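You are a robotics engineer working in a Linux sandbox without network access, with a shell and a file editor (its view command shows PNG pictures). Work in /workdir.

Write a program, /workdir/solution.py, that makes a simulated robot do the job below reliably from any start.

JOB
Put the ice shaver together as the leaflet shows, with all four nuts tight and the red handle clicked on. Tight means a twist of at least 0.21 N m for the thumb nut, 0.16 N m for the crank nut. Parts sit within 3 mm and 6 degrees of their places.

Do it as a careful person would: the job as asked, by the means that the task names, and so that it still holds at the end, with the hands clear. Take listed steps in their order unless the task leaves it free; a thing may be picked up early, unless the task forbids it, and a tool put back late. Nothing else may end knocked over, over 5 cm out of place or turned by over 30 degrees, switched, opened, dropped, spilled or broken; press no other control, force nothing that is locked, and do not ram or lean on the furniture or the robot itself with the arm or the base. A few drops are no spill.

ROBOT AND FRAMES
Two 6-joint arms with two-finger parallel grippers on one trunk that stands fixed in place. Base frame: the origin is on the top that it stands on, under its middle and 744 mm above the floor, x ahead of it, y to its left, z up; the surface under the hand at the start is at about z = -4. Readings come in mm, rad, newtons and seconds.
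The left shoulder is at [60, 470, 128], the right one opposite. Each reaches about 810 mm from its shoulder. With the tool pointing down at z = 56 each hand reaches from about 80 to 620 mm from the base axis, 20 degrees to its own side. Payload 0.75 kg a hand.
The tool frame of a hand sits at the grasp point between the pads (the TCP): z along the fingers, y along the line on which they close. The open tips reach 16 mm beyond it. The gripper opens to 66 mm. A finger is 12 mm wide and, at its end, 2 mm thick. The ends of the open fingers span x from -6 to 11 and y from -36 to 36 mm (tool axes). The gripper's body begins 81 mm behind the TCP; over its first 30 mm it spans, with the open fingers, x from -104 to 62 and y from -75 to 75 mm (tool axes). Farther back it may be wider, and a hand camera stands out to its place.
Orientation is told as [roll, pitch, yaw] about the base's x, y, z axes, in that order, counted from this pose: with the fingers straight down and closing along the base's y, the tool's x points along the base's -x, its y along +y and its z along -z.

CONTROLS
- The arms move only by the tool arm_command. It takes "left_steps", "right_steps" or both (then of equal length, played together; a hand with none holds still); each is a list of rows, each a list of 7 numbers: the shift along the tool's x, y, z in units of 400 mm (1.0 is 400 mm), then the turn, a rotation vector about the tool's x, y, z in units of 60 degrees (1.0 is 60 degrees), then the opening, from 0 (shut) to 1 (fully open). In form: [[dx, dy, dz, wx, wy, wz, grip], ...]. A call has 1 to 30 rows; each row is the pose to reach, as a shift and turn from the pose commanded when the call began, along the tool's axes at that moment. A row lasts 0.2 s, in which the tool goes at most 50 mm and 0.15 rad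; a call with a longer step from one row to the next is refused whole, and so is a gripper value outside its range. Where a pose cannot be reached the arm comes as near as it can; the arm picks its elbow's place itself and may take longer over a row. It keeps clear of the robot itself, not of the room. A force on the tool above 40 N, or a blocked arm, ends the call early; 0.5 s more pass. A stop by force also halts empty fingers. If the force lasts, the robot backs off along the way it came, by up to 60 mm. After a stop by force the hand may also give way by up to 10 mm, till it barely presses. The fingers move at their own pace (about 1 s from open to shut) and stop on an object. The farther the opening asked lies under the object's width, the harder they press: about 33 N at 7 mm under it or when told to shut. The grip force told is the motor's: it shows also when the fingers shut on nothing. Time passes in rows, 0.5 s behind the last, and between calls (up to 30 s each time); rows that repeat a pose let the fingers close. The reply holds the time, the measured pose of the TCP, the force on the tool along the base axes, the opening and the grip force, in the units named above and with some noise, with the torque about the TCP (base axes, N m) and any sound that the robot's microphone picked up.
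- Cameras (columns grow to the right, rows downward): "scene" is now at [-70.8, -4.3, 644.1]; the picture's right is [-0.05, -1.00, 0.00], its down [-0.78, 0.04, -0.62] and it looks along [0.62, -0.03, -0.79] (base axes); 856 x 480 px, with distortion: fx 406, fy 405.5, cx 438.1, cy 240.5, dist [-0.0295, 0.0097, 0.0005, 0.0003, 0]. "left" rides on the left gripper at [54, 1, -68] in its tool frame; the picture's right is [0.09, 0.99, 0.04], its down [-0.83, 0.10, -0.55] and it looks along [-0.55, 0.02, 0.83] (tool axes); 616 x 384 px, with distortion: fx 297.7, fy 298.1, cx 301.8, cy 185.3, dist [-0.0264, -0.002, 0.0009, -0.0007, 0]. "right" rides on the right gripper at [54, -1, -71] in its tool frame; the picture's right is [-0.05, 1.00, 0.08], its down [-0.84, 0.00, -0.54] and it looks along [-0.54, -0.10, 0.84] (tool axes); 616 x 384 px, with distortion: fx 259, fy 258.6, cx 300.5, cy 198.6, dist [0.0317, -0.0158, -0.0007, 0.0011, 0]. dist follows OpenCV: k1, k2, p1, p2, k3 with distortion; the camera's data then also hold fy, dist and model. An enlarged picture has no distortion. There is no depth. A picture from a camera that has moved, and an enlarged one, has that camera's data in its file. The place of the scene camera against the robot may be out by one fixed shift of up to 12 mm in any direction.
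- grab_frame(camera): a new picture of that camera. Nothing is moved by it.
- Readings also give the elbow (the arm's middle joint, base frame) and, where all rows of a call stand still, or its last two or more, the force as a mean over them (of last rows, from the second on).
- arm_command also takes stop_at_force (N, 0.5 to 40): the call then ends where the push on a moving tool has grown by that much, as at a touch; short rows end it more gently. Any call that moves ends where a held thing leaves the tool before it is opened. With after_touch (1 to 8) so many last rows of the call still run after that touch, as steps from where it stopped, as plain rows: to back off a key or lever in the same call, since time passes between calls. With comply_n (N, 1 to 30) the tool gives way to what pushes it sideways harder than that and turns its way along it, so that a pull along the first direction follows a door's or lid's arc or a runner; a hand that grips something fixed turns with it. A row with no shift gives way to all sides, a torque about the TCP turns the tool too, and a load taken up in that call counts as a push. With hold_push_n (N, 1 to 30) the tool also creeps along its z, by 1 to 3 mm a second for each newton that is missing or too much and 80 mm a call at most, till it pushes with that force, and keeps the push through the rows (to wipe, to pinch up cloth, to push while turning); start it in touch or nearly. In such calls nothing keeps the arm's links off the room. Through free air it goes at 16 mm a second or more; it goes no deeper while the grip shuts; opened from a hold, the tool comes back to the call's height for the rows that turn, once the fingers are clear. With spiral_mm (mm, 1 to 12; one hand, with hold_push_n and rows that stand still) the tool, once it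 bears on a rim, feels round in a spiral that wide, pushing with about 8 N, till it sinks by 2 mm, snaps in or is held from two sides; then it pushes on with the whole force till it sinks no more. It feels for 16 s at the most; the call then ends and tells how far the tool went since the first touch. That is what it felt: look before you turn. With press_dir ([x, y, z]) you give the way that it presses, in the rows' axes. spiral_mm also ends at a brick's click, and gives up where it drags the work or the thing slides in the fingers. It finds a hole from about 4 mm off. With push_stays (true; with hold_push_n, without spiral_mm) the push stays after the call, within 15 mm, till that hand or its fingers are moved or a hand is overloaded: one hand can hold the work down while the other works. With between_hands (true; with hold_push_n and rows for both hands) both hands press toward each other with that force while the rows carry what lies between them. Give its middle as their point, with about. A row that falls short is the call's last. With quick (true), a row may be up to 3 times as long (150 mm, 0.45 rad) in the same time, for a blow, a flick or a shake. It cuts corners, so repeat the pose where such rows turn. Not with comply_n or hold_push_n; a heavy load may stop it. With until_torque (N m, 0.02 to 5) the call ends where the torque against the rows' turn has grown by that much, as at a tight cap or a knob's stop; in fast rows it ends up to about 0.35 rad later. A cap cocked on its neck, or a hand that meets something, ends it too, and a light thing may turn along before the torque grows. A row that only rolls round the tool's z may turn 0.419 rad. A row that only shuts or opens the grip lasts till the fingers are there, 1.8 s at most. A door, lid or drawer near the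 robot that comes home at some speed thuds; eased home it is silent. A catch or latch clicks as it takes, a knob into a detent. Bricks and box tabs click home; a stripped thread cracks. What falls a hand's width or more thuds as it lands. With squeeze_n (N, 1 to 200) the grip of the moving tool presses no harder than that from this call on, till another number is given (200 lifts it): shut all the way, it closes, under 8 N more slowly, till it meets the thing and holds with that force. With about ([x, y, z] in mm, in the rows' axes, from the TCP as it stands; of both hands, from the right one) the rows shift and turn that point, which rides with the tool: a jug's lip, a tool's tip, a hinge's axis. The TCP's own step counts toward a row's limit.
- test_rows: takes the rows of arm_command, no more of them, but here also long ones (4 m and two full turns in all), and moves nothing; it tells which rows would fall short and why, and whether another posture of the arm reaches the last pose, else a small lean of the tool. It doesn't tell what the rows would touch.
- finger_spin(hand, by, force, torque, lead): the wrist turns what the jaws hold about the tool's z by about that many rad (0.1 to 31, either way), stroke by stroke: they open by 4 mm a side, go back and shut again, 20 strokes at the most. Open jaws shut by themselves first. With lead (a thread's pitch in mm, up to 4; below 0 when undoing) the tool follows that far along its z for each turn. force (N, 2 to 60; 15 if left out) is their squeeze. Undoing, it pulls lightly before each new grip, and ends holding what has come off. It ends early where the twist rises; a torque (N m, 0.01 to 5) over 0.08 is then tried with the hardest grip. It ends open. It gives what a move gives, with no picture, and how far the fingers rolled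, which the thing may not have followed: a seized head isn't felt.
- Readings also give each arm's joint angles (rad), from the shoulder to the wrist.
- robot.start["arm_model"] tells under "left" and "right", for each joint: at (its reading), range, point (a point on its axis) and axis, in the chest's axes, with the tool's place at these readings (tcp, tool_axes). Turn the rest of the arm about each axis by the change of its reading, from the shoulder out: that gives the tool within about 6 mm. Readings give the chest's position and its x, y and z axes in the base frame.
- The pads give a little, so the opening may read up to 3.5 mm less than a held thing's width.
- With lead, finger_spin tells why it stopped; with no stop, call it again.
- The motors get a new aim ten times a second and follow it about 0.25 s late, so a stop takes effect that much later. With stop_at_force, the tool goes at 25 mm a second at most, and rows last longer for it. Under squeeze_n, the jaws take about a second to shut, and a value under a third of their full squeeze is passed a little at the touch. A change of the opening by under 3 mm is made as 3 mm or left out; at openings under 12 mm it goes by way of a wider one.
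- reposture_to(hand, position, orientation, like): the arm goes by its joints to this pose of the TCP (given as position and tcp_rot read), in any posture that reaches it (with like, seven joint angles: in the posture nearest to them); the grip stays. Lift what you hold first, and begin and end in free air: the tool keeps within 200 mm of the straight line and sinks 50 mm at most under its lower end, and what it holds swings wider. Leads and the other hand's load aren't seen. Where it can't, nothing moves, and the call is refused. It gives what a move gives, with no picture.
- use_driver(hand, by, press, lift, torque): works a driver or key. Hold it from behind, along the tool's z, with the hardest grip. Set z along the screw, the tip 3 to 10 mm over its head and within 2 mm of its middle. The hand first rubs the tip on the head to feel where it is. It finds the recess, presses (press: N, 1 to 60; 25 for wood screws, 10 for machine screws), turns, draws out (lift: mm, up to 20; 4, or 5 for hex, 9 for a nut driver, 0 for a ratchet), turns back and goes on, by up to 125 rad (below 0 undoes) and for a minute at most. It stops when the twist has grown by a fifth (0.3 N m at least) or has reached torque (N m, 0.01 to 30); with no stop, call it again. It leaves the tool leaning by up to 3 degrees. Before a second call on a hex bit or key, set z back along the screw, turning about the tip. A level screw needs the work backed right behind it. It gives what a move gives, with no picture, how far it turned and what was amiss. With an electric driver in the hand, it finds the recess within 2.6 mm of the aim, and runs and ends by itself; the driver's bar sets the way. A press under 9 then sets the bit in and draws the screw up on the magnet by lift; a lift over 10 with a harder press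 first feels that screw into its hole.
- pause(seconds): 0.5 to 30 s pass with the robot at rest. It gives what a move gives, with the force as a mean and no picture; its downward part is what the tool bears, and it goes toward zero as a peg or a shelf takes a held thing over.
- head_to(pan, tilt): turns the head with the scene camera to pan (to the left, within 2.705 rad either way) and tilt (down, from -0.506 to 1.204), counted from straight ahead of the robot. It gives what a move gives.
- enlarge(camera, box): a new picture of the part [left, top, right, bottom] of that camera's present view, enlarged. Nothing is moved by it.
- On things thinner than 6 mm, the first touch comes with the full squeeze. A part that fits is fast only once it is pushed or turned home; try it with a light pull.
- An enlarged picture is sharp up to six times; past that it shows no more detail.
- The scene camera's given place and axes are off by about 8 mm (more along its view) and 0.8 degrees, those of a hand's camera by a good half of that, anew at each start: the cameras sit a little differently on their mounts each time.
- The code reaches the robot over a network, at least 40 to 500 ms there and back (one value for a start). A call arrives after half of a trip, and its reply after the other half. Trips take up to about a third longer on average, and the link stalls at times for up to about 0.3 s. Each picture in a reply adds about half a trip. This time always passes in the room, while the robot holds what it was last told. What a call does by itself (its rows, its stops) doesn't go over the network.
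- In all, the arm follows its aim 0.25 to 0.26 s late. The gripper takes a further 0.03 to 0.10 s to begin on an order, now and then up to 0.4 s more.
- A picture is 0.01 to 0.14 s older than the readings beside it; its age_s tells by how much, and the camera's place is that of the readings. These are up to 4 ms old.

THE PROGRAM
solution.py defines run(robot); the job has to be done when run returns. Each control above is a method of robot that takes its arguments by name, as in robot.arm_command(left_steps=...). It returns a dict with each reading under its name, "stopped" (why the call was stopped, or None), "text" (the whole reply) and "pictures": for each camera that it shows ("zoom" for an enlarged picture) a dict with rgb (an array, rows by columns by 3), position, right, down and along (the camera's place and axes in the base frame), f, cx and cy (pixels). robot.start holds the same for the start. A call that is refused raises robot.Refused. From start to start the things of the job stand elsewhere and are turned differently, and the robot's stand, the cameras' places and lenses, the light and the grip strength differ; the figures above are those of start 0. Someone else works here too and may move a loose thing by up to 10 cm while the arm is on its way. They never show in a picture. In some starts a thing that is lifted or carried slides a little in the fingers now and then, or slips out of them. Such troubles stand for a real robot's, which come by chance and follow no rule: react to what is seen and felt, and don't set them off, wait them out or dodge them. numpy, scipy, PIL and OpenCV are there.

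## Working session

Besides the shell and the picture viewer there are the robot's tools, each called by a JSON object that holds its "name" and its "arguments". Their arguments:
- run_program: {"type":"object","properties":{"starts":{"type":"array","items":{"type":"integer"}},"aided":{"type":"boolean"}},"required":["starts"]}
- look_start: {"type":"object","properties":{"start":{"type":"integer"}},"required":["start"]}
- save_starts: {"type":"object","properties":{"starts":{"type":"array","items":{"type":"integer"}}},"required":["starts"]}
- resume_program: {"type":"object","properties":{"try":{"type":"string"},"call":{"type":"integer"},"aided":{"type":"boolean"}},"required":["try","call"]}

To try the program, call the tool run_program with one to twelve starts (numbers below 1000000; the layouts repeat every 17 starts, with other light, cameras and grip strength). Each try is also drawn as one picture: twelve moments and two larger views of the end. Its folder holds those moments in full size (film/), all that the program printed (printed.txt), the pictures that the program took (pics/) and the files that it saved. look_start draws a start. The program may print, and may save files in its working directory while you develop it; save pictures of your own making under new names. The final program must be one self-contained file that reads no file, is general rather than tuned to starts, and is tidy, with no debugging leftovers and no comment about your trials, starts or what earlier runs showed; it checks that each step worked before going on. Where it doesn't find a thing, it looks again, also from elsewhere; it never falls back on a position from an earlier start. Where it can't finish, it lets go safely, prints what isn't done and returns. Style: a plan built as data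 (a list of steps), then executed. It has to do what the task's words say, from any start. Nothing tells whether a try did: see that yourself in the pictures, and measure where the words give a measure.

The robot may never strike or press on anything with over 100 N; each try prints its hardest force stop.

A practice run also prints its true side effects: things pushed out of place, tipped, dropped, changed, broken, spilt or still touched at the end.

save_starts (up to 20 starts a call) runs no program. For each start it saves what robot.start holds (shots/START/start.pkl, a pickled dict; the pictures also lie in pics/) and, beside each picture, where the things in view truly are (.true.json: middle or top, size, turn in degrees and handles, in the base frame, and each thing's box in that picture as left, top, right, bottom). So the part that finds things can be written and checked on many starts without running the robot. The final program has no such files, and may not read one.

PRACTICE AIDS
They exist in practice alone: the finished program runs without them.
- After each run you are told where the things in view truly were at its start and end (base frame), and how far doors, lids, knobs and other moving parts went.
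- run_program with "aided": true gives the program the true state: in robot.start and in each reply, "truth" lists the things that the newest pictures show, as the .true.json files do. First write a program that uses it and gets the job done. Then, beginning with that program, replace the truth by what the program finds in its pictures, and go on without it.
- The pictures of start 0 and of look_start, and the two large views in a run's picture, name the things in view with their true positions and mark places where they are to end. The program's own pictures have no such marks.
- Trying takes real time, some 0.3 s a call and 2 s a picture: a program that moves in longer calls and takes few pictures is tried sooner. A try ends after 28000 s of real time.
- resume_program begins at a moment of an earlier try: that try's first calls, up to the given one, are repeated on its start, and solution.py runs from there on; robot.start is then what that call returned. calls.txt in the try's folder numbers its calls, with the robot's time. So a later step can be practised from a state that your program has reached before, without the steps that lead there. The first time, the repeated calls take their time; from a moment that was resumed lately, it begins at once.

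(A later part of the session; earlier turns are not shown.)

```bash
cd /workdir; cat src/40_arms* src/50_bench*
```

```text
# ---------------------------------------------------------------- arms

class Trouble(Exception):
    """Something did not go as planned."""


class Camera(Frame):
    def __init__(self, robot, name, T, parent=None):
        super().__init__(T, parent)
        self.robot, self.name = robot, name
        self.picture = robot.start["pictures"][name]
        self.lens = View(self.picture, self)

    def wide(self):
        self.picture = self.robot.grab_frame(camera=self.name)["pictures"][self.name]
        return View(self.picture, self)

    def close(self, centre, half):
        """An enlarged view that spans about half (mm, across and down) to each side of a point."""
        limits = self.lens.limits
        half = np.clip(np.divide(half, self.lens.pixel_size(centre)), 20, limits / 2)
        middle = np.clip(self.lens.project(centre), half, limits - half)
        reply = self.robot.enlarge(camera=self.name, box=np.r_[middle - half, middle + half].round().tolist())
        self.picture = reply["pictures"]["zoom"]
        return View(self.picture, self)


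class Linkage:
    """An arm's joints: swing, lean of the upper arm, elbow bend, forearm roll, wrist bend and tool roll."""

    AXES = np.eye(3)[[2, 1, 1, 2, 1, 2]]
    LOW = np.array([-2.9, -1.5, 0.25, -2.6, 0.25, -2.98])
    HIGH = np.array([2.9, 1.37, 2.8, 2.6, 2.15, 2.98])
    SOFTNESS = np.array([0, 2.1, 2.0, 10, 10, 0]) / 1000

    def __init__(self, start, side):
        model = start["arm_model"][side]
        shoulder, elbow, wrist = np.array(model["point"], float)[[1, 3, 5]]
        self.shoulder = shoulder + start["chest position"]
        self.upper, self.fore, self.tool = norm(elbow - shoulder), norm(wrist - elbow), norm(model["tcp"] - wrist)

    def frames(self, q):
        """The tool's pose, and a point on each joint's axis with that axis."""
        p, R, points, axes = self.shoulder, np.eye(3), [], []
        for axis, angle, length in zip(self.AXES, q, (0, self.upper, self.fore, 0, self.tool, 0)):
            points.append(p)
            axes.append(R @ axis)
            R = R @ turn(axis * angle)
            p = p + length * R[:, 2]
        return pose(p, R), np.array(points), np.array(axes)

    def forward(self, q):
        return self.frames(q)[0]

    def joints(self, T):
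        d = T[:3, 3] - self.tool * T[:3, 2] - self.shoulder
        bend = np.arccos(np.clip((d @ d - self.upper ** 2 - self.fore ** 2) / (2 * self.upper * self.fore), -1, 1))
        swing = np.arctan2(d[1], d[0])
        lean = np.arctan2(norm(d[:2]), d[2]) - np.arctan2(self.fore * np.sin(bend), self.upper + self.fore * np.cos(bend))
        R = (turn(UP * swing) @ turn((0, lean + bend, 0))).T @ T[:3, :3]
        return np.array([swing, lean, bend, np.arctan2(R[1, 2], R[0, 2]), lean_of(R), np.arctan2(R[2, 1], -R[2, 0])])

    def allows(self, q):
        """Whether the joints are within range, with the elbow not stuck out past the side of the bench."""
        outward = self.upper * np.sin(q[1]) * np.sin(q[0]) * np.sign(self.shoulder[1])
        return bool(((q > self.LOW) & (q < self.HIGH)).all()) and outward < 45

    def spine(self, q):
        """Points along the middle of the upper arm and the forearm."""
        points = self.frames(q)[1]
        return np.vstack([np.linspace(points[1], points[2], 8), np.linspace(points[2], points[3], 10)])

    def loads(self, q):
        """The torque of the arm's own weight at each joint (N m)."""
        _, points, axes = self.frames(q)
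        masses = ((2, (points[1] + points[2]) / 2, 0.8), (3, (points[2] + 2 * points[3]) / 3, 0.75),
                  (5, (points[4] + points[5]) / 2, 0.9))
        across = np.cross(axes, UP)
        return 9.81e-3 * sum(kg * ((at - points) * across).sum(1) * (np.arange(6) < n) for n, at, kg in masses)

    def torques(self, q, point, force):
        """The torque at each joint with which a point of the tool exerts a force (N m)."""
        T, points, axes = self.frames(q)
        return np.cross(axes, carry(T, point) - points) @ force / 1000

    def stiction(self, q):
        """How far each moving joint trails its aim."""
        return np.array([4.0, 2 + 1.3 * self.loads(q)[1], 10.0, 2.4, 4.0, 5.2]) / 1000

    def command(self, q):
        """The pose to ask for, so that the arm sags to the joints q."""
        return self.forward(q - self.SOFTNESS * self.loads(q))


FINGERTIP = np.array([3.0, 0.0, 15.5])
OPEN = 66.0
LINK = 45.0
FINGER = np.vstack([box((-3, 9), (-0.5, 2.5), (16.3,)), box((-30, 24), (4, 34), (-60,))])
PALM = [box((-30, 24), (-76, 76), (-112, -79)), box((-30, 24), (-62, 62), (-81, -60)),
        box((-105, 20), (-28, 28), (-140, -80)), box((-35, 35), (-38, 38), (-235, -110))]
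LENS = box((38, 68), (-15, 15), (-100, -56))


def finger_shape(side):
    shape = Shape().block(FINGER * (1, side, 1))
    outer, far, near = np.array([(8, 1.5, 15.5), (-1.87, -0.15, 15.5), (8, -0.05, 15.5)])
    for ends in ((outer, outer + (6.97, 15.26, -35)), (far, far + (-18.2, 5.05, -50)), (far, near), (near, outer)):
        shape.line(*np.multiply(ends, (1, side, 1)))
    return shape


def cloud(corners, gap):
    """Points that fill a convex solid, about gap apart."""
    share = np.linspace(0, 1, 25)[:, None, None, None]
    points = np.vstack([corners, (corners[:, None] * share + corners * (1 - share)).reshape(-1, 3)])
    return points[np.unique((points // gap), axis=0, return_index=True)[1]]


FINGER_POINTS = cloud(FINGER, 5)
PALM_POINTS = np.vstack([cloud(corners, 14) for corners in PALM + [LENS]])


def gripper_points(opening):
    finger = FINGER_POINTS + (0, opening / 2, 0)
    return np.vstack([finger, finger * (1, -1, 1), PALM_POINTS])


class Hand(Frame):
    """An arm with its gripper, at its true pose: the readings, put right by errors that are learnt from pictures."""

    OFFSETS, SAG, TOOL, STAND, DRIFT, SCALE = *(slice(k, k + 6) for k in range(0, 30, 6)), 30
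    SPREAD = np.r_[[0.045] * 6, 1e-4, 0.008, 0.008, 0.03, 0.03, 1e-4, [3] * 3, [0.015] * 3, [8] * 3, [0.015] * 3,
                   [0.7] * 3, [0.003] * 3, 0.025]
    PLAY = np.diag(np.r_[[0.25] * 3, [0.001] * 3] ** 2)

    def __init__(self, robot, side, head):
        super().__init__(np.eye(4))
        self.robot, self.side, self.head = robot, side, head
        self.linkage = Linkage(robot.start, side)
        self.errors, self.covariance = np.zeros(len(self.SPREAD)), np.diag(self.SPREAD ** 2)
        self.mount = inverse(self.told(robot.start)) @ camera_pose(robot.start["pictures"][side])
        self.camera = Camera(robot, side, self.mount.copy(), self)
        self.fingers = [Body(finger_shape(sign), np.eye(4), parent=self) for sign in (1, -1)]
        palm = Shape()
        for corners in PALM:
            palm.block(corners)
        self.forearm = Body(Shape().solid(LINK, -self.linkage.fore, 30), np.eye(4), parent=self)
        self.bodies = self.fingers + [Body(shape, np.eye(4), parent=self) for shape in (palm, Shape().block(LENS))]
        self.bodies.append(self.forearm)
        self.q = self.aim = self.linkage.joints(self.told(robot.start))
        self.opening, self.held, self.aim_known, self.snaps = OPEN, None, True, 0
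        self.read(robot.start)

    def told(self, reply):
        return pose(reply[self.side + "_position"], Rotation.from_euler("xyz", reply[self.side + "_tcp_rot"]).as_matrix() @ DOWN)

    def read(self, reply):
        self.reply = reply
        self.snaps += any(sound in reply.get("text", "") for sound in ("snap", "click"))
        self.width = reply[self.side + "_grip_width"]
        self.force, self.torque = (np.array(reply[self.side + name], float) for name in ("_wrist_force", "_torque"))
        for finger, sign in zip(self.fingers, (1, -1)):
            finger.T = pose((0, sign * self.width / 2, 0))
        self.moved_to(self.told(reply))

    def moved_to(self, told):
        q = self.linkage.joints(told)
        kept = np.ones(len(self.errors))
        kept[self.DRIFT] = np.exp(-norm(q - self.q) / 0.6)
        self.errors *= kept
        self.covariance = self.covariance * np.outer(kept, kept) + np.diag((1 - kept ** 2) * self.SPREAD ** 2)
        self.q, self.T = q, self.predict(q, self.errors)
        self.forearm.T = pose(-UP * self.linkage.tool, turn(-UP * q[5]) @ turn((0, -q[4], 0)))

    def predict(self, q, errors):
        arm = self.linkage.forward(q + errors[self.OFFSETS] + errors[self.SAG] * self.linkage.loads(q))
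        T = step_pose(errors[self.STAND]) @ arm @ step_pose(errors[self.TOOL] + errors[self.DRIFT])
        T[:3, 3] += errors[self.SCALE] * (carry(T, self.camera.T[:3, 3]) - self.head.p)
        return T

    def joints_for(self, T):
        """The joint readings at which the tool truly has this pose."""
        errors, T = self.errors, T.copy()
        T[:3, 3] -= errors[self.SCALE] / (1 + errors[self.SCALE]) * (carry(T, self.camera.T[:3, 3]) - self.head.p)
        arm = inverse(step_pose(errors[self.STAND])) @ T @ inverse(step_pose(errors[self.TOOL] + errors[self.DRIFT]))
        q = level = self.linkage.joints(arm) - errors[self.OFFSETS]
        for _ in range(2):
            q = level - errors[self.SAG] * self.linkage.loads(q)
        return q

    def belief(self):
        """This hand as a loose frame for a fit."""
        self.rates = np.stack([step_between(self.T, self.predict(self.q, self.errors + nudge)) / 1e-5
                               for nudge in np.eye(len(self.errors)) * 1e-5], 1)
        return Loose(self, self.rates @ self.covariance @ self.rates.T + self.PLAY)

    def learn(self, belief):
        """Takes in where a fit has put this hand."""
        gain = self.covariance @ self.rates.T @ belief.weight
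        self.errors = self.errors + gain @ step_between(belief.mean, self.T)
        self.covariance = self.covariance - gain @ (np.linalg.inv(belief.weight) - belief.covariance) @ gain.T
        self.errors[self.DRIFT] += step_between(self.predict(self.q, self.errors), self.T)
        self.T = self.predict(self.q, self.errors)

    def view(self, centre=None, half=None):
        view = self.camera.wide() if centre is None else self.camera.close(centre, half)
        self.moved_to(camera_pose(self.camera.picture) @ inverse(self.mount))
        return view

    def send(self, aims, **options):
        """Plays joint aims as rows."""
        short, limits = [], (45, 0.4 if options.get("quick") else 0.14)
        for before, after in zip([self.aim] + aims, aims):
            step = step_between(self.linkage.command(before), self.linkage.command(after))
            short += list(np.linspace(before, after, int((norm(step.reshape(2, 3)) / limits).max()) + 2)[1:])
        for first in range(0, len(short), 20):
            origin, chunk = self.linkage.command(self.aim), short[first:first + 20]
            steps = np.array([step_between(origin, self.linkage.command(q)) for q in chunk])
            rows = np.c_[steps[:, :3] / 400, steps[:, 3:] / np.radians(60), np.full(len(chunk), self.opening / OPEN)]
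            try:
                self.read(self.robot.arm_command(**{self.side + "_steps": rows.tolist()}, **options))
            except self.robot.Refused as refusal:
                raise Trouble(f"the {self.side} arm refused: {refusal}")
            stopped = self.reply["stopped"] or ("short by" in self.reply["text"] and "out of reach")
            if stopped:
                self.aim, self.aim_known = self.q, False
                raise Trouble(f"the {self.side} arm stopped: {stopped}")
            self.aim = chunk[-1]

    def follow(self, path, **options):
        """Moves the joints along a path, with each aim led by as much as friction holds the joint back."""
        lead, extreme, aims = self.aim - self.q, self.q, []
        for q in path:
            stiction = self.linkage.stiction(q)
            way = np.sign(q - extreme) * (np.abs(q - extreme) > 0.15 * stiction)
            lead = np.where(way != 0, way * stiction, lead)
            extreme = np.where(way != 0, q, extreme)
            aims.append(q + lead)
        self.send(aims, **options)

    def straight(self, goal, pace, start=None):
        """A joint path along a straight line, pace (mm) to a row."""
        start = self.T if start is None else start
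        step = step_between(start, goal)
        count = int(max(norm(step[:3]) / pace, norm(step[3:]) / 0.09)) + 1
        return [self.joints_for(start @ step_pose(step * (k + 1) / count)) for k in range(count)]

    def swing(self, start, end):
        """A path on which all joints turn evenly."""
        poses = [self.linkage.forward(q) for q in np.linspace(start, end, 9)]
        steps = np.array([step_between(a, b) for a, b in zip(poses, poses[1:])])
        count = int(8 * max(norm(steps[:, :3]).max() / 28, norm(steps[:, 3:]).max() / 0.1)) + 1
        return list(np.linspace(start, end, count + 1)[1:])

    def go(self, path):
        if not self.linkage.allows(path[-1]):
            raise Trouble(f"the {self.side} arm does not reach there")
        self.follow(path)

    def line_to(self, goal, pace=12.0):
        self.go(self.straight(goal, pace))

    def glide(self, goal, pace=10.0):
        """A slow move in free air, whose end also shows how far the robot's aim is from where it was believed."""
        start, path = self.q, self.straight(goal, pace)
        self.go(path)
        moved = np.abs(self.q - start) > 0.6 * self.linkage.stiction(start)
        self.aim = self.aim + 0.3 * moved * np.clip(self.q - path[-1], -0.012, 0.012)

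    def ease(self):
        """Stops pressing on whatever the hand touches."""
        self.send([self.q + 0.2 * np.clip(self.aim - self.q, -0.01, 0.01)])

    def wrist_for(self, q, goal, point):
        """The joints q with the wrist set so that a point of the tool lies plumb over its place in the goal pose."""
        T = self.predict(q, self.errors)
        miss = np.r_[(carry(goal, point) - carry(T, point))[:2], turn_vector(goal @ inverse(T))[2]]
        told, points, axes = self.linkage.frames(q)
        rates = np.c_[np.cross(axes, carry(told, point) - points)[:, :2], axes[:, 2]][3:].T
        return q + np.r_[0, 0, 0, np.linalg.solve(rates, miss).clip(-0.05, 0.05)]

    def trim(self, goal, point, within=0.5):
        """Lines a point of the tool up with the goal by the wrist, while friction holds the large joints still."""
        for _ in range(4):
            if norm((carry(goal, point) - carry(self.T, point))[:2]) > within:
                aim = self.wrist_for(self.q, goal, point)
                aim += np.clip(aim - self.q, -0.001, 0.001)
                self.send([aim + (0, 0.006, 0, 0, 0, 0), aim])

    def lowered(self, goal, point, depth):
        """The aim that lowers a point of the tool by the shoulder alone, with the wrist keeping it over the goal."""
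        shoulder = np.eye(6)[1]
        lean = depth / norm((carry(self.T, point) - self.linkage.shoulder)[:2])
        return self.wrist_for(self.q + shoulder * lean, goal, point) + shoulder * self.linkage.stiction(self.q)

    def above(self, goal, point=FINGERTIP):
        return (carry(self.T, point) - carry(goal, point))[2]

    def dip(self, goal, point):
        """Lowers a trimmed tool the last few millimetres to the goal."""
        depth = max(self.above(goal, point), 0)
        self.send([self.lowered(goal, point, way) for way in np.linspace(0, depth, int(depth / 4) + 2)])

    def wiggle(self, goal, point, depth):
        """Circles and rocks the tool while it bears down lightly, so that a caught part finds its way."""
        aim, phase = self.lowered(goal, point, depth), np.arange(1, 19) * np.pi / 3
        swell = np.sin(phase / 6) ** 2
        self.send(list(aim + np.c_[np.zeros((18, 3)), 0.016 * np.cos(phase), 0.016 * np.sin(phase),
                                   0.05 * np.sin(1.5 * phase)] * np.sqrt(swell)[:, None]))

    def bearing(self, q, point, force):
        """The joints q, each led by as much as it gives when a point of the tool presses down with that force."""
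        return q + self.linkage.SOFTNESS * self.linkage.torques(q, point, -UP * force)

    def press(self, goal, point, force):
        """Presses straight down at the goal."""
        q = self.joints_for(goal)
        aim = self.bearing(q, point, force) + self.linkage.stiction(q) * (0, 0.6, 0.6, 0, 0, 0)
        self.send([(self.aim + aim) / 2, aim, aim])

    def push(self, q, force):
        """Leans on what the hand holds at the joints q, with a force along the room's axes."""
        torques = self.linkage.torques(q, (0, 0, 0), force)
        self.send([q + self.linkage.SOFTNESS * torques + self.linkage.stiction(q) * np.clip(2 * torques, -1, 1)])

    def twisting(self):
        """The torque against a clockwise turn of the tool."""
        return -self.torque @ self.linkage.forward(self.q)[:3, 2]

    def grip(self, opening, squeeze=200):
        self.opening = float(np.clip(opening, 0, OPEN))
        self.send([self.aim], squeeze_n=squeeze)

    def take_aim(self):
        """After a stop the robot's own aim is unknown; a small move to and fro in free air shows it."""
        if not self.aim_known:
            start, lags = self.aim, []
            for aim in (start + 3 * self.linkage.stiction(start) * (1, -1, -1, -1, 1, 1), start):
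                self.send(self.swing(self.aim, aim) + [aim])
                lags.append(self.aim - self.q)
            self.aim, self.aim_known = self.aim - np.mean(lags, 0), True


# ---------------------------------------------------------------- the bench

def is_coloured(rgb, name):
    hue, saturation, value = cv2.cvtColor(np.float32([[rgb]]) / 255, cv2.COLOR_RGB2HSV)[0, 0]
    return {
        None: True,
        "teal": 125 < hue < 215 and saturation > 0.25,
        "yellow": 22 < hue < 85 and saturation > 0.3,
        "red": abs(wrap(hue, 360)) < 25 and saturation > 0.45,
        "pale": saturation < 0.38 and value > 0.3,
        "black": saturation < 0.45 and value < 0.42,
    }[name]


class Part(Body):
    def __init__(self, kind, T, size):
        super().__init__(SHAPES[kind], T, size)
        self.kind, self.looks = kind, LOOKS[kind]

    def looks_right(self, view):
        radius, height = self.looks.patch
        return is_coloured(view.colour(self.to_world(circle(12) * radius + UP * height)), self.looks.colour)

    def gap(self, points):
        return self.size * self.shape.distance(self.to_own(points)).min()

    def overlaps(self, other):
        return (norm(self.p - other.p) < 15 or self.gap(other.to_world(other.shape.corners)) < -1.5
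                or other.gap(self.to_world(self.shape.corners)) < -1.5)

    def sliding(self, spread, lift=0.05):
        """This part as a loose frame that stays on its face."""
        return Loose(self, [spread, spread, lift, 1e-4, 1e-4, spread / 50 if self.looks.period else 1e-4])


class Bench:
    """What is known of the table and of the parts on it, in the frame of the levelled scene camera."""

    GAZE = {"pan": -0.17, "tilt": 0.94}
    AREA = np.array([(90, -620), (600, 460)])
    PLAIN = 0.4

    def __init__(self, robot):
        self.robot = robot
        self.head = Camera(robot, "scene", camera_pose(robot.start["pictures"]["scene"]))
        self.size, self.table = 1.0, -4.0
        self.base, self.parts = None, []

    def search(self, kind, views, area, size, level, hiders=()):
        """Places in an area at which the views show a part of this kind: (score, part), best first."""
        probe = Part(kind, np.eye(4), size)
        grid = 4.0 if probe.looks.period else 2.5
        yaws = np.radians(np.arange(0, probe.looks.period or 1, 6.0))
        counts = np.ceil((area[1] - area[0]) / 80)
        cell = (area[1] - area[0]) / counts
        peaks = []
        for index in np.ndindex(*counts.astype(int)):
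            probe.T = upright((*(area[0] + cell * np.add(index, 0.5)), self.table + level * size))
            peaks += scan(best_view(views, probe.middle), probe, [probe], cell / 2, grid, yaws, 2)
        found = []
        for _, T in sorted(peaks, key=lambda peak: -peak[0])[:8 + 4 * probe.looks.count]:
            part = Part(kind, T, size)
            view = best_view(views, part.middle)
            fit([(view, [part], [part, *hiders])], [part.sliding(4, 4)], (5, 3, 2))
            found.append((likeness(view, part, hiders) * (1.0 if part.looks_right(view) else 0.4), part))
        return sorted(found, key=lambda item: -item[0])

    def rescale(self, factor):
        """Grows the whole scene about the camera, which leaves its pictures as they are."""
        eye = self.head.p
        self.size *= factor
        self.table = eye[2] + factor * (self.table - eye[2])
        for part in self.parts:
            part.T[:3, 3] = eye + factor * (part.p - eye)
            part.size = self.size

    def level(self, views, told):
        """Fits the camera's lean and the parts' size, given that the parts stand on a level table."""
        for part in self.parts:
            ray = part.p - self.head.p
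            part.T[:3, 3] += ray * (self.table + part.looks.level * self.size - part.p[2]) / ray[2]
        loose = [Loose(self.head, [25] * 3 + [0.015] * 3, told)] + [part.sliding(20, 0.3) for part in self.parts]
        fit([(view, self.parts, self.parts) for view in views], loose, (5, 3, 2, 1.5))
        shift = told[:3, 3] - self.head.p
        for frame in [self.head] + self.parts:
            frame.T[:3, 3] += shift
        table, self.table = self.table, self.table + shift[2]
        self.rescale((table - told[2, 3]) / (self.table - told[2, 3]))

    def gather(self, kinds, views, hiders=()):
        """Adds the missing parts of these kinds, the plainest first."""
        found = []
        for kind in kinds:
            if self.missing(kind):
                found += self.search(kind, views, self.AREA, self.size, LOOKS[kind].level, [*self.parts, *hiders])
        for score, part in sorted(found, key=lambda item: -item[0]):
            if score > self.PLAIN and self.missing(part.kind) and not any(part.overlaps(other) for other in self.parts):
                self.parts.append(part)
                note(score < 0.5 or hiders, "found", part.kind, score, part.p)

    def missing(self, kind):
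        return LOOKS[kind].count - sum(part.kind == kind for part in self.parts)

    def fitted(self, kind):
        return next(part for part in self.shaver() if part.kind == kind)

    def shaver(self):
        return [part for part in self.parts if self.base in part.chain()]

    def loose(self):
        return [part for part in self.parts if part.parent is None and part is not self.base]

    def tiles(self):
        return [self.head.close(np.array([x, y, 0.0]), (230, 130)) for x in (140, 300, 480) for y in (250, -70, -390)]

    def survey(self):
        self.robot.head_to(**self.GAZE)
        self.head.wide()
        told = camera_pose(self.head.picture)
        self.head.T, self.parts = told.copy(), []
        views = self.tiles()
        middle = np.array([(200, -240), (480, 80)])
        _, base = max((self.search("base", views, middle, size, 0)[0] for size in (0.95, 1.0, 1.06)), key=lambda item: item[0])
        base.T = upright(base.p, wrap(yaw_of(base.T) + np.pi / 2, 2 * np.pi / 3) - np.pi / 2)
        self.base, self.parts, self.size = base, [base], base.size
        self.level(views, told)
        for kinds in (["deck", "head", "disc", "chamber"], list(LOOKS), list(LOOKS)):
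            self.gather(kinds, views)
            self.level(views, told)

    def find_shaver(self, views, hiders):
        """Finds the base again, with all that is on it."""
        base, tries = self.base, []
        start, area = base.T, base.p[:2] + [[-140], [140]]
        for place in [base.p] + [part.p for _, part in self.search("base", views, area, self.size, 0, hiders)[:2]]:
            base.T = upright((*place[:2], start[2, 3]), yaw_of(start))
            sights = [(best_view(views, base.middle), self.shaver(), self.shaver() + hiders)]
            move, = likeliest(sights, base.T, [span(6, 2), span(6, 2), 0, 0, 0, span(1.05, 0.035)])
            base.T = move @ base.T
            tries.append((quality(fit(sights, [base.sliding(5)], (5, 3, 2, 1.5))), base.T))
        base.T = max(tries, key=lambda item: item[0])[1]
        note(norm(step_between(start, base.T) * DEG) > 2, "shaver", [round(t[0], 2) for t in tries], step_between(start, base.T) * DEG)

    def review(self, hiders):
        """Looks the table over again, and finds whatever is no longer where it was."""
        views = self.tiles()
        self.find_shaver(views, hiders)
        for part in self.loose():
            view, start = best_view(views, part.middle), part.T
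            fit([(view, [part], self.parts + hiders)], [part.sliding(3)])
            if likeness(view, part, self.parts + hiders) < self.PLAIN:
                note(True, "gone", part.kind, likeness(view, part, self.parts + hiders), start[:3, 3])
                self.parts.remove(part)
        self.gather(list(LOOKS), views, hiders)

    def is_bare(self, spot):
        """Whether the table is free of anything around a spot."""
        view = self.head.close(spot, (140, 80))
        pixels = view.project(np.vstack([spot + circle(24) * radius for radius in (8, 16, 24, 32, 40)]))
        if not view.inside(pixels).all():
            return False
        colours = view.smooth[tuple(pixels.astype(int).T[::-1])]
        return bool(np.percentile(norm(unit(colours) - unit(np.median(view.smooth, (0, 1)))), 97) < 0.08)


def best_view(views, point):
    return min(views, key=lambda view: (np.abs(view.project(point) - view.limits / 2) - view.limits / 2).max())
```

```bash
cd /workdir; cat src/10_geo* src/20_shapes* src/25_parts*
```

```text
"""Assembles the ice shaver with two arms, guided by shape models fitted to the camera pictures."""

from collections import namedtuple
from itertools import islice, product

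import cv2
import numpy as np
from scipy.ndimage import label, maximum_filter
from scipy.spatial import ConvexHull
from scipy.spatial.transform import Rotation

# ---------------------------------------------------------------- geometry

UP = np.array([0.0, 0.0, 1.0])
DOWN = np.diag([-1.0, 1.0, -1.0])


def pose(p=(0, 0, 0), R=None):
    T = np.eye(4)
    T[:3, 3] = p
    if R is not None:
        T[:3, :3] = R
    return T


def turn(vector):
    return cv2.Rodrigues(np.array(vector, float))[0]


def turn_vector(R):
    return Rotation.from_matrix(R[:3, :3]).as_rotvec()


def inverse(T):
    return pose(-T[:3, :3].T @ T[:3, 3], T[:3, :3].T)


def carry(T, points):
    return np.asarray(points, float) @ T[:3, :3].T + T[:3, 3]


def step_pose(step):
    return pose(step[:3], turn(step[3:]))


def step_between(A, B):
    """Shift and turn from pose A to pose B, in A's axes."""
    D = inverse(A) @ B
    return np.r_[D[:3, 3], turn_vector(D)]


def upright(p, yaw=0.0):
    return pose(p, turn(UP * yaw))


def yaw_of(T):
    return np.arctan2(T[1, 0], T[0, 0])


def lean_of(T):
    return np.arccos(np.clip(T[2, 2], -1, 1))


def wrap(angle, period=2 * np.pi):
    return (angle + period / 2) % period - period / 2


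def norm(v):
    return np.linalg.norm(v, axis=-1)


def unit(v):
    return v / (norm(v)[..., None] + 1e-12)


class Frame:
    """A pose that rides on another frame, or on the room."""

    def __init__(self, T, parent=None):
        self.T, self.parent = T, parent

    def world(self):
        return self.T if self.parent is None else self.parent.world() @ self.T

    def chain(self):
        return [self] + ([] if self.parent is None else self.parent.chain())

    def attach(self, parent):
        T = self.world()
        self.T = T if parent is None else inverse(parent.world()) @ T
        self.parent = parent

    @property
    def p(self):
        return self.world()[:3, 3].copy()


# ---------------------------------------------------------------- shapes

class Shape:
    """The edges that a part shows and the solids with which it hides others (mm, at nominal size)."""

    def __init__(self, opaque=True):
        self.rings, self.walls, self.lines, self.domes = [], [], [], []
        self.tubes, self.blocks = [], []
        self.opaque = opaque
        self.corners, self.ball = np.zeros((0, 3)), (np.zeros(3), 0.0)

    def enclose(self, corners):
        self.corners = np.vstack([self.corners, corners])
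        middle = (self.corners.min(0) + self.corners.max(0)) / 2
        self.ball = middle, norm(self.corners - middle).max()
        return self

    def ring(self, r, z, at=(0, 0)):
        self.rings.append((*at, r, z))
        return self

    def wall(self, r0, z0, r1, z1, at=(0, 0)):
        self.walls.append((*at, r0, z0, r1, z1))
        return self

    def solid(self, r, z0, z1, bore=0, at=(0, 0)):
        self.tubes.append((*at, bore, r, z0, z1))
        return self.enclose(np.vstack([circle(12) * r + (*at, z) for z in (z0, z1)]))

    def drum(self, r, z0, z1, bore=0, at=(0, 0)):
        return self.ring(r, z0, at).ring(r, z1, at).wall(r, z0, r, z1, at).solid(r, z0, z1, bore, at)

    def pin(self, r, z0, z1, at=(0, 0)):
        """A drum with a chamfered top."""
        return self.ring(r, z0, at).ring(r - 0.7, z1, at).wall(r, z0, r, z1 - 1, at).solid(r, z0, z1 - 0.7, 0, at)

    def dome(self, r, z, bend, low, high):
        """A rounded shoulder: an arc of radius bend about (r, z), between two slopes, turned about the axis."""
        self.domes.append((r, z, bend, low, high))
        return self

    def line(self, a, b):
        self.lines.append((np.array(a, float), np.array(b, float)))
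        return self

    def block(self, corners):
        self.blocks.append(np.unique(ConvexHull(corners).equations.round(6), axis=0))
        return self.enclose(corners)

    def outline(self, eye, gap):
        """Points and tangents of all edges and silhouettes, as seen from eye, about gap apart."""
        pieces = []

        def straight(a, b):
            n = max(int(norm(b - a) / gap), 1)
            pieces.append((a + np.outer((np.arange(n) + 0.5) / n, b - a), np.tile(unit(b - a), (n, 1))))

        def round_about(r):
            return circle(max(int(2 * np.pi * r / gap), 10))

        for x, y, r, z in self.rings:
            out = round_about(r)
            pieces.append((out * r + (x, y, z), np.c_[-out[:, 1], out[:, 0], out[:, 2]]))
        for x, y, r0, z0, r1, z1 in self.walls:
            d = eye - (x, y, z0)
            reach = (r0 + (r1 - r0) / (z1 - z0) * d[2]) / max(norm(d[:2]), 1e-6)
            for side in (-1, 1):
                if abs(reach) < 0.95:
                    a = np.arctan2(d[1], d[0]) + side * np.arccos(reach)
                    out = np.array([np.cos(a), np.sin(a), 0])
                    straight(out * r0 + (x, y, z0), out * r1 + (x, y, z1))
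                else:
                    pieces.append((np.zeros((0, 3)), np.zeros((0, 3))))
        for a, b in self.lines:
            straight(a, b)
        for r, z, bend, low, high in self.domes:
            out = round_about(8 * (r + bend))
            d = eye - (out * r + UP * z)
            across, height = (d * out).sum(1), d[:, 2]
            spread = np.arccos(np.minimum(bend / np.hypot(across, height), 1))
            slope = np.concatenate([wrap(np.arctan2(height, across) + s * spread) for s in (-1, 1)])
            out = np.vstack([out, out])
            normal = out * np.cos(slope)[:, None] + np.outer(np.sin(slope), UP)
            P = out * r + UP * z + bend * normal
            way = np.cumsum(np.minimum(norm(P - np.roll(P, 1, 0)), gap)) // gap
            keep = (slope > low) & (slope < high) & (way != np.roll(way, 1))
            pieces.append((P[keep], unit(np.cross(normal, eye - P))[keep]))
        edge = np.concatenate([np.full(len(P), i) for i, (P, _) in enumerate(pieces)])
        return np.vstack([P for P, _ in pieces]), np.vstack([t for _, t in pieces]), edge

    def hides(self, P, eye, shrink=0.25):
        """Which of the points lie behind or inside this shape."""
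        d = eye - P
        hidden = np.zeros(len(P), bool)
        rise = np.where(np.abs(d[:, 2]) < 1e-6, 1e-6, d[:, 2])
        flat = d[:, 0] ** 2 + d[:, 1] ** 2 + 1e-9
        for x, y, bore, r, z0, z1 in self.tubes:
            ta, tb = (z0 + shrink - P[:, 2]) / rise, (z1 - shrink - P[:, 2]) / rise
            t0, t1 = np.maximum(np.minimum(ta, tb), 0), np.minimum(np.maximum(ta, tb), 1)
            px, py = P[:, 0] - x, P[:, 1] - y
            b, c = px * d[:, 0] + py * d[:, 1], px * px + py * py
            near, first, last = ((flat * t + 2 * b) * t + c for t in (np.clip(-b / flat, t0, t1), t0, t1))
            inner = (bore + shrink) ** 2 if bore else -1
            hidden |= (t0 < t1) & (near < (r - shrink) ** 2) & (np.maximum(first, last) > inner)
        for planes in self.blocks:
            outside, rate = P @ planes[:, :3].T + planes[:, 3] + shrink, d @ planes[:, :3].T + 1e-12
            t = -outside / rate
            hidden |= np.where(rate < 0, t, 0).max(1).clip(0) < np.where(rate > 0, t, 1).min(1).clip(None, 1)
        return hidden

    def distance(self, P):
        """How far each point lies outside the shape."""
        least = np.full(len(P), np.inf)
        for x, y, bore, r, z0, z1 in self.tubes:
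            radius = np.hypot(P[:, 0] - x, P[:, 1] - y)
            across = np.maximum(radius - r, bore - radius) if bore else radius - r
            height = np.maximum(P[:, 2] - z1, z0 - P[:, 2])
            least = np.minimum(least, np.hypot(across.clip(0), height.clip(0)) + np.maximum(across, height).clip(None, 0))
        for planes in self.blocks:
            least = np.minimum(least, (P @ planes[:, :3].T + planes[:, 3]).max(1))
        return least

    def points(self):
        return np.vstack([self.outline(np.array(eye), 6.0)[0] for eye in ((500.0, 0, 20), (0, 500.0, 20))])


def circle(count):
    a = np.linspace(0, 2 * np.pi, count, endpoint=False)
    return np.c_[np.cos(a), np.sin(a), 0 * a]


def box(xs, ys, zs):
    return np.array([(x, y, z) for x in xs for y in ys for z in zs], float)


# ---------------------------------------------------------------- the parts (mm, at nominal size)

ROD_CIRCLE = 74.0
ROD_ANGLES = np.radians([90, 210, 330])
RODS = [(ROD_CIRCLE * np.cos(a), ROD_CIRCLE * np.sin(a)) for a in ROD_ANGLES]
PIN = (75.0, 0.0)
TRAY = 8.0


def base_shape():
    shape = Shape().solid(94, 0, 12).solid(91, 0, 15).dome(91.1, 11, 4, -0.1, 1.5)
    shape.drum(34, 15, 20, 30.5).ring(29.5, 18).ring(29.5, 15).solid(31, 14, 18, 29.5)
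    for at in RODS:
        shape.wall(3.9, 15, 3.9, 115, at).solid(3.9, 12, 116, 0, at)
        shape.ring(3.9, 15, at).ring(3.9, 104.3, at).ring(2.95, 116.8, at)
    return shape


def deck_shape():
    shape = Shape().drum(46, 0, 8, 23).ring(23, 8).ring(23, 0).drum(34, 8, 26, 29.7).ring(31.5, 26).ring(29.7, 8)
    for a, at in zip(ROD_ANGLES, RODS):
        T = upright((0, 0, 0), a)
        shape.drum(14, 0, 8, 4.7, at).ring(4.7, 8, at).block(carry(T, box((40, 66), (-11, 11), (0, 8.6))))
        for y in (-11, 11):
            for z in (0, 8):
                shape.line(*carry(T, [(45, y, z), (65, y, z)]))
    return shape


def crank_shape():
    shape = Shape().drum(12, 0, 20, 4.5).ring(4.4, 20).pin(3.3, 10, 28, PIN).block(box((10, 83), (-7, 7), (2, 10)))
    for y, z in ((6.8, 2.3), (6.8, 9.8)):
        shape.line((11, -y, z), (82, -y, z)).line((11, y, z), (82, y, z)).line((76 + y, -6, z), (76 + y, 6, z))
    return shape


def cup_shape():
    shape = Shape().ring(30.2, 52).ring(29.4, 52).wall(28.2, 2, 30.2, 52).dome(26.2, 2, 2, -1.5, 0)
    return shape.solid(27, 0, 1.5).solid(28.2, 1, 20, 27.5).solid(28.9, 19, 37, 28.2).solid(29.6, 36, 52, 28.95)


def chamber_shape():
    return Shape(opaque=False).ring(28.7, 2).ring(29, 61.6).ring(25.2, 61.5).wall(29, 2, 29, 62).solid(29, 0, 62, 25.3)


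def handle_shape():
    shape = Shape().ring(8.8, 0).wall(8.8, 0, 8.8, 22).solid(8.8, 0, 40).solid(12, 26, 38)
    return shape.dome(3, 32.9, 10.5, 0, 1.3).dome(7.4, 26.5, 6, -1.1, 0)


def nut_shape(bore):
    return Shape().drum(13.8, 4, 15, bore).drum(9, 0, 4, bore).ring(bore, 15)


SHAPES = {
    "base": base_shape(),
    "cup": cup_shape(),
    "leg": Shape().drum(10, 0, 80, 4.5).ring(4.5, 78.5),
    "deck": deck_shape(),
    "thumb nut": nut_shape(4.25),
    "disc": Shape().drum(29, 0, 3).drum(5.95, 3, 15.1),
    "chamber": chamber_shape(),
    "pusher": Shape().drum(24.25, 7.9, 13.4).pin(7, 13.4, 84).pin(4.35, 84, 101.7).pin(2.8, 101.7, 112.8),
    "head": Shape().drum(29, 6.7, 22, 10).drum(24.8, 1.8, 6.7, 10).ring(11.5, 22).ring(10.3, 20.5),
    "bush": Shape().drum(15, 13, 23, 7.3).drum(9.9, 1, 13, 7.3).ring(7.3, 23),
    "crank": crank_shape(),
    "crank nut": nut_shape(3.25),
    "handle": handle_shape(),
}

Looks = namedtuple("Looks", "count colour patch level period")
LOOKS = {
    "base": Looks(1, "teal", (55, 15), 0, 120),
    "cup": Looks(1, None, (0, 0), TRAY, 0),
    "leg": Looks(3, "pale", (8, 80), TRAY, 0),
    "deck": Looks(1, "teal", (40, 8), TRAY, 120),
    "thumb nut": Looks(3, "yellow", (10, 15), TRAY, 0),
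    "disc": Looks(1, "pale", (25, 3), TRAY, 0),
    "chamber": Looks(1, None, (0, 0), TRAY, 0),
    "pusher": Looks(1, "pale", (18, 13), TRAY + 3, 0),
    "head": Looks(1, "teal", (20, 22), TRAY, 0),
    "bush": Looks(1, "yellow", (11, 23), TRAY, 0),
    "crank": Looks(1, "pale", (8, 20), TRAY + 7, 360),
    "crank nut": Looks(1, "black", (10, 15), TRAY, 0),
    "handle": Looks(1, "red", (8, 32), TRAY, 0),
}


LEANING = ("pusher", "crank", "handle")
```

```bash
cd /workdir; cat src/30_vision*; ls runs | tail -5; cat dev/ov.py; du -sh runs; df -h . | tail -1
```

```text
# ---------------------------------------------------------------- pictures

class Body(Frame):
    """A shape at a pose; size is its scale against the nominal one."""

    def __init__(self, shape, T, size=1.0, parent=None):
        super().__init__(T, parent)
        self.shape, self.size = shape, size

    @property
    def middle(self):
        return self.to_world(self.shape.ball[0])

    def may_hide(self, other, eye):
        a, b = self.middle - eye, other.middle - eye
        reach = sum(np.arcsin(min(body.shape.ball[1] * body.size / norm(d), 1)) for body, d in ((self, a), (other, b)))
        return a @ b > np.cos(reach) * norm(a) * norm(b)

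    def to_world(self, points):
        return carry(self.world(), np.asarray(points, float) * self.size)

    def to_own(self, points):
        return carry(inverse(self.world()), points) / self.size


def camera_pose(picture):
    axes = np.array([picture["right"], picture["down"], picture["along"]], float).T
    return pose(picture["position"], Rotation.from_matrix(axes).as_matrix())


class View:
    """A picture with its lens, taken from a camera frame."""

    def __init__(self, picture, camera):
        self.camera = camera
        self.rgb = np.asarray(picture["rgb"], np.float32)
        self.smooth = cv2.GaussianBlur(self.rgb, (0, 0), 0.8)
        self.f = np.array([picture["f"], picture.get("fy", picture["f"])], float)
        self.centre = np.array([picture["cx"], picture["cy"]], float)
        self.dist = np.array(picture.get("dist", np.zeros(5)), float)
        self.limits = np.array(self.rgb.shape[1::-1])
        self.fields = {}

    def project(self, points):
        c = carry(inverse(self.camera.world()), points)
        depth = np.maximum(c[..., 2], 1.0)
        x, y = np.clip(c[..., 0] / depth, -1.7, 1.7), np.clip(c[..., 1] / depth, -1.2, 1.2)
        if self.dist.any():
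            k1, k2, p1, p2, k3 = self.dist
            r2 = np.minimum(x * x + y * y, 2.8)
            gain = 1 + r2 * (k1 + r2 * (k2 + r2 * k3))
            x, y = (x * gain + 2 * p1 * x * y + p2 * (r2 + 2 * x * x),
                    y * gain + p1 * (r2 + 2 * y * y) + 2 * p2 * x * y)
        return np.stack([x, y], -1) * self.f + self.centre

    def inside(self, pixels, margin=3):
        return ((pixels > margin) & (pixels < self.limits - 1 - margin)).all(-1)

    def pixel_size(self, point):
        return max(carry(inverse(self.camera.world()), point)[2], 60.0) / self.f[0]

    def edges(self, body, hiders, gap=4.0):
        """The body's visible edge points, their pixels and their normals in the picture."""
        eye = self.camera.p
        P, tangent, edge = body.shape.outline(body.to_own(eye), gap * self.pixel_size(body.to_world(UP * 20)))
        P, tangent = body.to_world(P), tangent @ body.world()[:3, :3].T
        u = self.project(P)
        seen = np.flatnonzero(self.inside(u))
        for other in hiders:
            if len(seen) and other.shape.opaque and other.may_hide(body, eye):
                seen = seen[~other.shape.hides(other.to_own(P[seen]), other.to_own(eye))]
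        P, u = P[seen], u[seen]
        along = unit(self.project(P + 0.05 * tangent[seen]) - u)
        return P, u, np.c_[-along[:, 1], along[:, 0]], edge[seen]

    def direction_field(self, blur):
        """Edge direction at each pixel as a doubled-angle vector, of length near 1 on a clear edge."""
        blur = round(blur, 1)
        if blur not in self.fields:
            image = cv2.GaussianBlur(self.rgb, (0, 0), 1.0)
            gx, gy = (cv2.Sobel(image, cv2.CV_32F, i, 1 - i, scale=0.125) for i in (1, 0))
            xx, xy, yy = (gx * gx).sum(2), (gx * gy).sum(2), (gy * gy).sum(2)
            power = xx + yy
            floor = 3 * np.median(power) + 2 + 0.5 * cv2.GaussianBlur(power, (0, 0), 2.5)
            field = np.dstack([xx - yy, 2 * xy]) / (power + floor)[..., None]
            self.fields[blur] = cv2.GaussianBlur(field, (0, 0), blur) * np.hypot(1, blur / 1.6)
        return self.fields[blur]

    def agreement(self, pixels, normals, blur):
        """How well the picture's edges run as told at these pixels, from -1 to 1."""
        index = np.rint(pixels).astype(int)
        field = self.direction_field(blur)[index[..., 1].clip(0, self.limits[1] - 1),
                                           index[..., 0].clip(0, self.limits[0] - 1)]
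        nx, ny = normals[..., 0], normals[..., 1]
        return (field[..., 0] * (nx * nx - ny * ny) + field[..., 1] * 2 * nx * ny) * self.inside(pixels, 0)

    def crossings(self, pixels, normals, reach):
        """Offsets along each normal at which the picture has an edge, and how clear each one is."""
        offsets = np.arange(-reach - 2, reach + 2.1, 1.0)
        line = pixels[:, None] + offsets[:, None] * normals[:, None]
        side = np.c_[-normals[:, 1], normals[:, 0]][:, None]
        left, mid, right = (cv2.remap(self.smooth, (line + k * side).astype(np.float32), None, cv2.INTER_LINEAR,
                                      borderMode=cv2.BORDER_REPLICATE) for k in (-1.5, 0, 1.5))
        profile = (left + mid + right) / 3
        slope = norm(profile[:, 2:] - profile[:, :-2]) / 2
        before, here, after = slope[:, :-2], slope[:, 1:-1], slope[:, 2:]
        askew = norm(right - left)[:, 2:-2] / 3
        peak = (here > before) & (here >= after)
        shift = np.where(peak, 0.5 * (after - before) / np.maximum(2 * here - before - after, 1e-6), 0)
        return offsets[2:-2] + shift, peak * here ** 2 / (here ** 2 + 4 * askew ** 2 + 3.0 ** 2) * (here > 1.2)

    def colour(self, points):
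        u = np.rint(self.project(points)).astype(int).clip(0, self.limits - 1)
        return np.median(self.smooth[u[:, 1], u[:, 0]], 0)


class Loose:
    """A frame that a fit may move, with what is believed of it beforehand."""

    def __init__(self, frame, spread, mean=None):
        self.frame = frame
        self.mean = frame.T.copy() if mean is None else mean
        spread = np.asarray(spread, float)
        self.weight = np.diag(spread ** -2.0) if spread.ndim == 1 else np.linalg.inv(spread)
        self.covariance = None


class Trace:
    """The edges of one body in one view, with the picture's edges near them."""

    def __init__(self, view, body, hiders, loose, reach):
        self.view, self.body = view, body
        self.P, self.u, self.n, self.edge = view.edges(body, hiders)
        self.count = len(self.P)
        self.match = np.zeros(self.count)
        if not self.count:
            return
        self.offset, self.clear = view.crossings(self.u, self.n, reach)
        pull = np.stack([((view.project(self.P + 0.05 * e) - self.u) * self.n).sum(1) for e in np.eye(3)], 1) / 0.05
        self.J = np.zeros((self.count, 6 * len(loose)))
        for i, item in enumerate(loose):
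            sign = (item.frame in body.chain()) - (item.frame in view.camera.chain())
            if sign:
                T = item.frame.world()
                own = pull @ T[:3, :3]
                self.J[:, 6 * i:6 * i + 6] = sign * np.c_[own, np.cross(carry(inverse(T), self.P), own)]
        self.noise = np.hypot(0.5, 0.15 / view.pixel_size(self.P.mean(0))) * np.sqrt(1 + self.count / 40)

    def targets(self, step, window):
        """Where each point's edge is taken to be, and how much that counts."""
        weight = self.clear * np.exp(-0.5 * ((self.offset - (self.J @ step)[:, None]) / window) ** 2)
        self.match = weight.max(1)
        weight = weight ** 2
        total = weight.sum(1) + 1e-9
        self.found = (weight * self.offset).sum(1) / total
        return self.found, self.match / self.noise ** 2


def fit(sights, loose, windows=(4, 2, 1.2)):
    """Moves the loose frames until the bodies' edges lie on the pictures' edges.

    sights holds (view, bodies, hiders). Returns the last traces by (view, body).
    """
    size = 6 * len(loose)
    for window in windows:
        traces = [Trace(view, body, hiders, loose, int(2.5 * window) + 2)
                  for view, bodies, hiders in sights for body in bodies]
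        prior, pull = np.zeros((size, size)), np.zeros(size)
        for i, item in enumerate(loose):
            own = slice(6 * i, 6 * i + 6)
            prior[own, own] = item.weight
            pull[own] = item.weight @ step_between(item.frame.T, item.mean)
        step = np.zeros(size)
        for _ in range(5):
            H, g = prior.copy(), pull.copy()
            for trace in traces:
                if trace.count:
                    found, weight = trace.targets(step, window)
                    H += trace.J.T @ (trace.J * weight[:, None])
                    g += trace.J.T @ (weight * found)
            step = np.linalg.solve(H, g)
        covariance = np.linalg.inv(H)
        for i, item in enumerate(loose):
            own = slice(6 * i, 6 * i + 6)
            item.frame.T = item.frame.T @ step_pose(step[own])
            item.covariance = covariance[own, own]
    return {(trace.view, trace.body): trace for trace in traces}


def scan(view, body, hiders, reach, grid, yaws=(0.0,), keep=3):
    """The likeliest places of a body, slid level by up to reach and turned by the yaws: (score, pose), best first."""
    start = body.T.copy()
    xs, ys = (np.arange(-r, r + grid / 2, grid) for r in np.broadcast_to(reach, 2))
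    shifts = np.stack(np.meshgrid(xs, ys, [0.0], indexing="ij"), -1).astype(np.float32)
    blur = max(0.5 * grid / view.pixel_size(body.p), 0.7)
    scores = np.zeros((len(yaws), len(xs), len(ys)))
    for i, yaw in enumerate(yaws):
        body.T = pose(start[:3, 3], turn(UP * yaw) @ start[:3, :3])
        P, _, normals, _ = view.edges(body, hiders, 3.0)
        some = slice(None, None, len(P) // 110 + 1)
        if len(P) > 8:
            scores[i] = view.agreement(view.project(P[some] + shifts), normals[some], blur).mean(-1)
    body.T = start
    best = scores.max(0)
    peaks = np.argwhere(best == maximum_filter(best, int(8 / grid) | 1))
    peaks = sorted(peaks, key=lambda k: -best[tuple(k)])[:keep]
    return [(best[i, j], pose(start[:3, 3] + (xs[i], ys[j], 0), turn(UP * yaws[scores[:, i, j].argmax()]) @ start[:3, :3]))
            for i, j in peaks]


def likeliest(sights, T, ranges, keep=1):
    """Tries every shift and turn in the six ranges, about the pose T and along its axes, on the bodies in sight.

    Returns the best of them as transforms of the room.
    """
    steps = np.stack(np.meshgrid(*ranges, indexing="ij"), -1)
    flat = steps.reshape(-1, 6)
    turns = Rotation.from_rotvec(flat[:, 3:] @ T[:3, :3].T).as_matrix()
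    shifts = T[:3, 3] - turns @ T[:3, 3] + flat[:, :3] @ T[:3, :3].T
    scores = -0.03 * norm(flat / (np.abs(flat).max(0) + 1e-9))
    for view, bodies, hiders in sights:
        found = [view.edges(body, hiders, 5.0) for body in bodies]
        P, normals = (np.vstack([item[k] for item in found]) for k in (0, 2))
        some = slice(None, None, len(P) * len(flat) // 3000000 + 1)
        moved = P[some] @ turns.transpose(0, 2, 1) + shifts[:, None]
        scores += view.agreement(view.project(moved), normals[some], 2.0).sum(1) / (len(P[some]) + 20)
    scores = scores.reshape(steps.shape[:-1])
    peaks = sorted(np.flatnonzero(scores == maximum_filter(scores, 3)), key=lambda k: -scores.flat[k])
    return [pose(shifts[k], turns[k]) for k in peaks[:keep]]


def span(reach, step):
    return np.arange(-(reach // step), reach // step + 1) * step


def likeness(view, body, hiders, blur=0.7):
    """How well a picture bears a body out: near 0 where nothing is, about 0.6 where it is."""
    _, pixels, normals, _ = view.edges(body, [body, *hiders], 3.0)
    return view.agreement(pixels, normals, blur).sum() / (len(pixels) + 10)


def quality(traces, body=None):
    """The share of edge points, of one body or of all, that the pictures bear out."""
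    match = [trace.match for (_, other), trace in traces.items() if body in (None, other)]
    match = np.concatenate(match + [np.zeros(3)])
    return match.mean()


042_start16
043_start16
044_start16
045_start16
046_start16
import sys,glob,cv2,numpy as np
a=sys.argv[1:]
d=sorted(glob.glob('/workdir/runs/*/'))[-1]
if '_' in a[0]: d='/workdir/runs/'+a.pop(0)+'/'
ims=[cv2.imread(d+'o%04d.jpg'%int(n)) for n in a]; w=max(i.shape[1] for i in ims)
W=np.vstack([np.pad(i,((0,0),(0,w-i.shape[1]),(0,0))) for i in ims]); k=min(1,1900/w)
cv2.imwrite('/workdir/dev/a.jpg',cv2.resize(W,None,fx=k,fy=k,interpolation=cv2.INTER_AREA))
1.8G	runs
/dev/vda        252G  3.3G   78G   4% /
```

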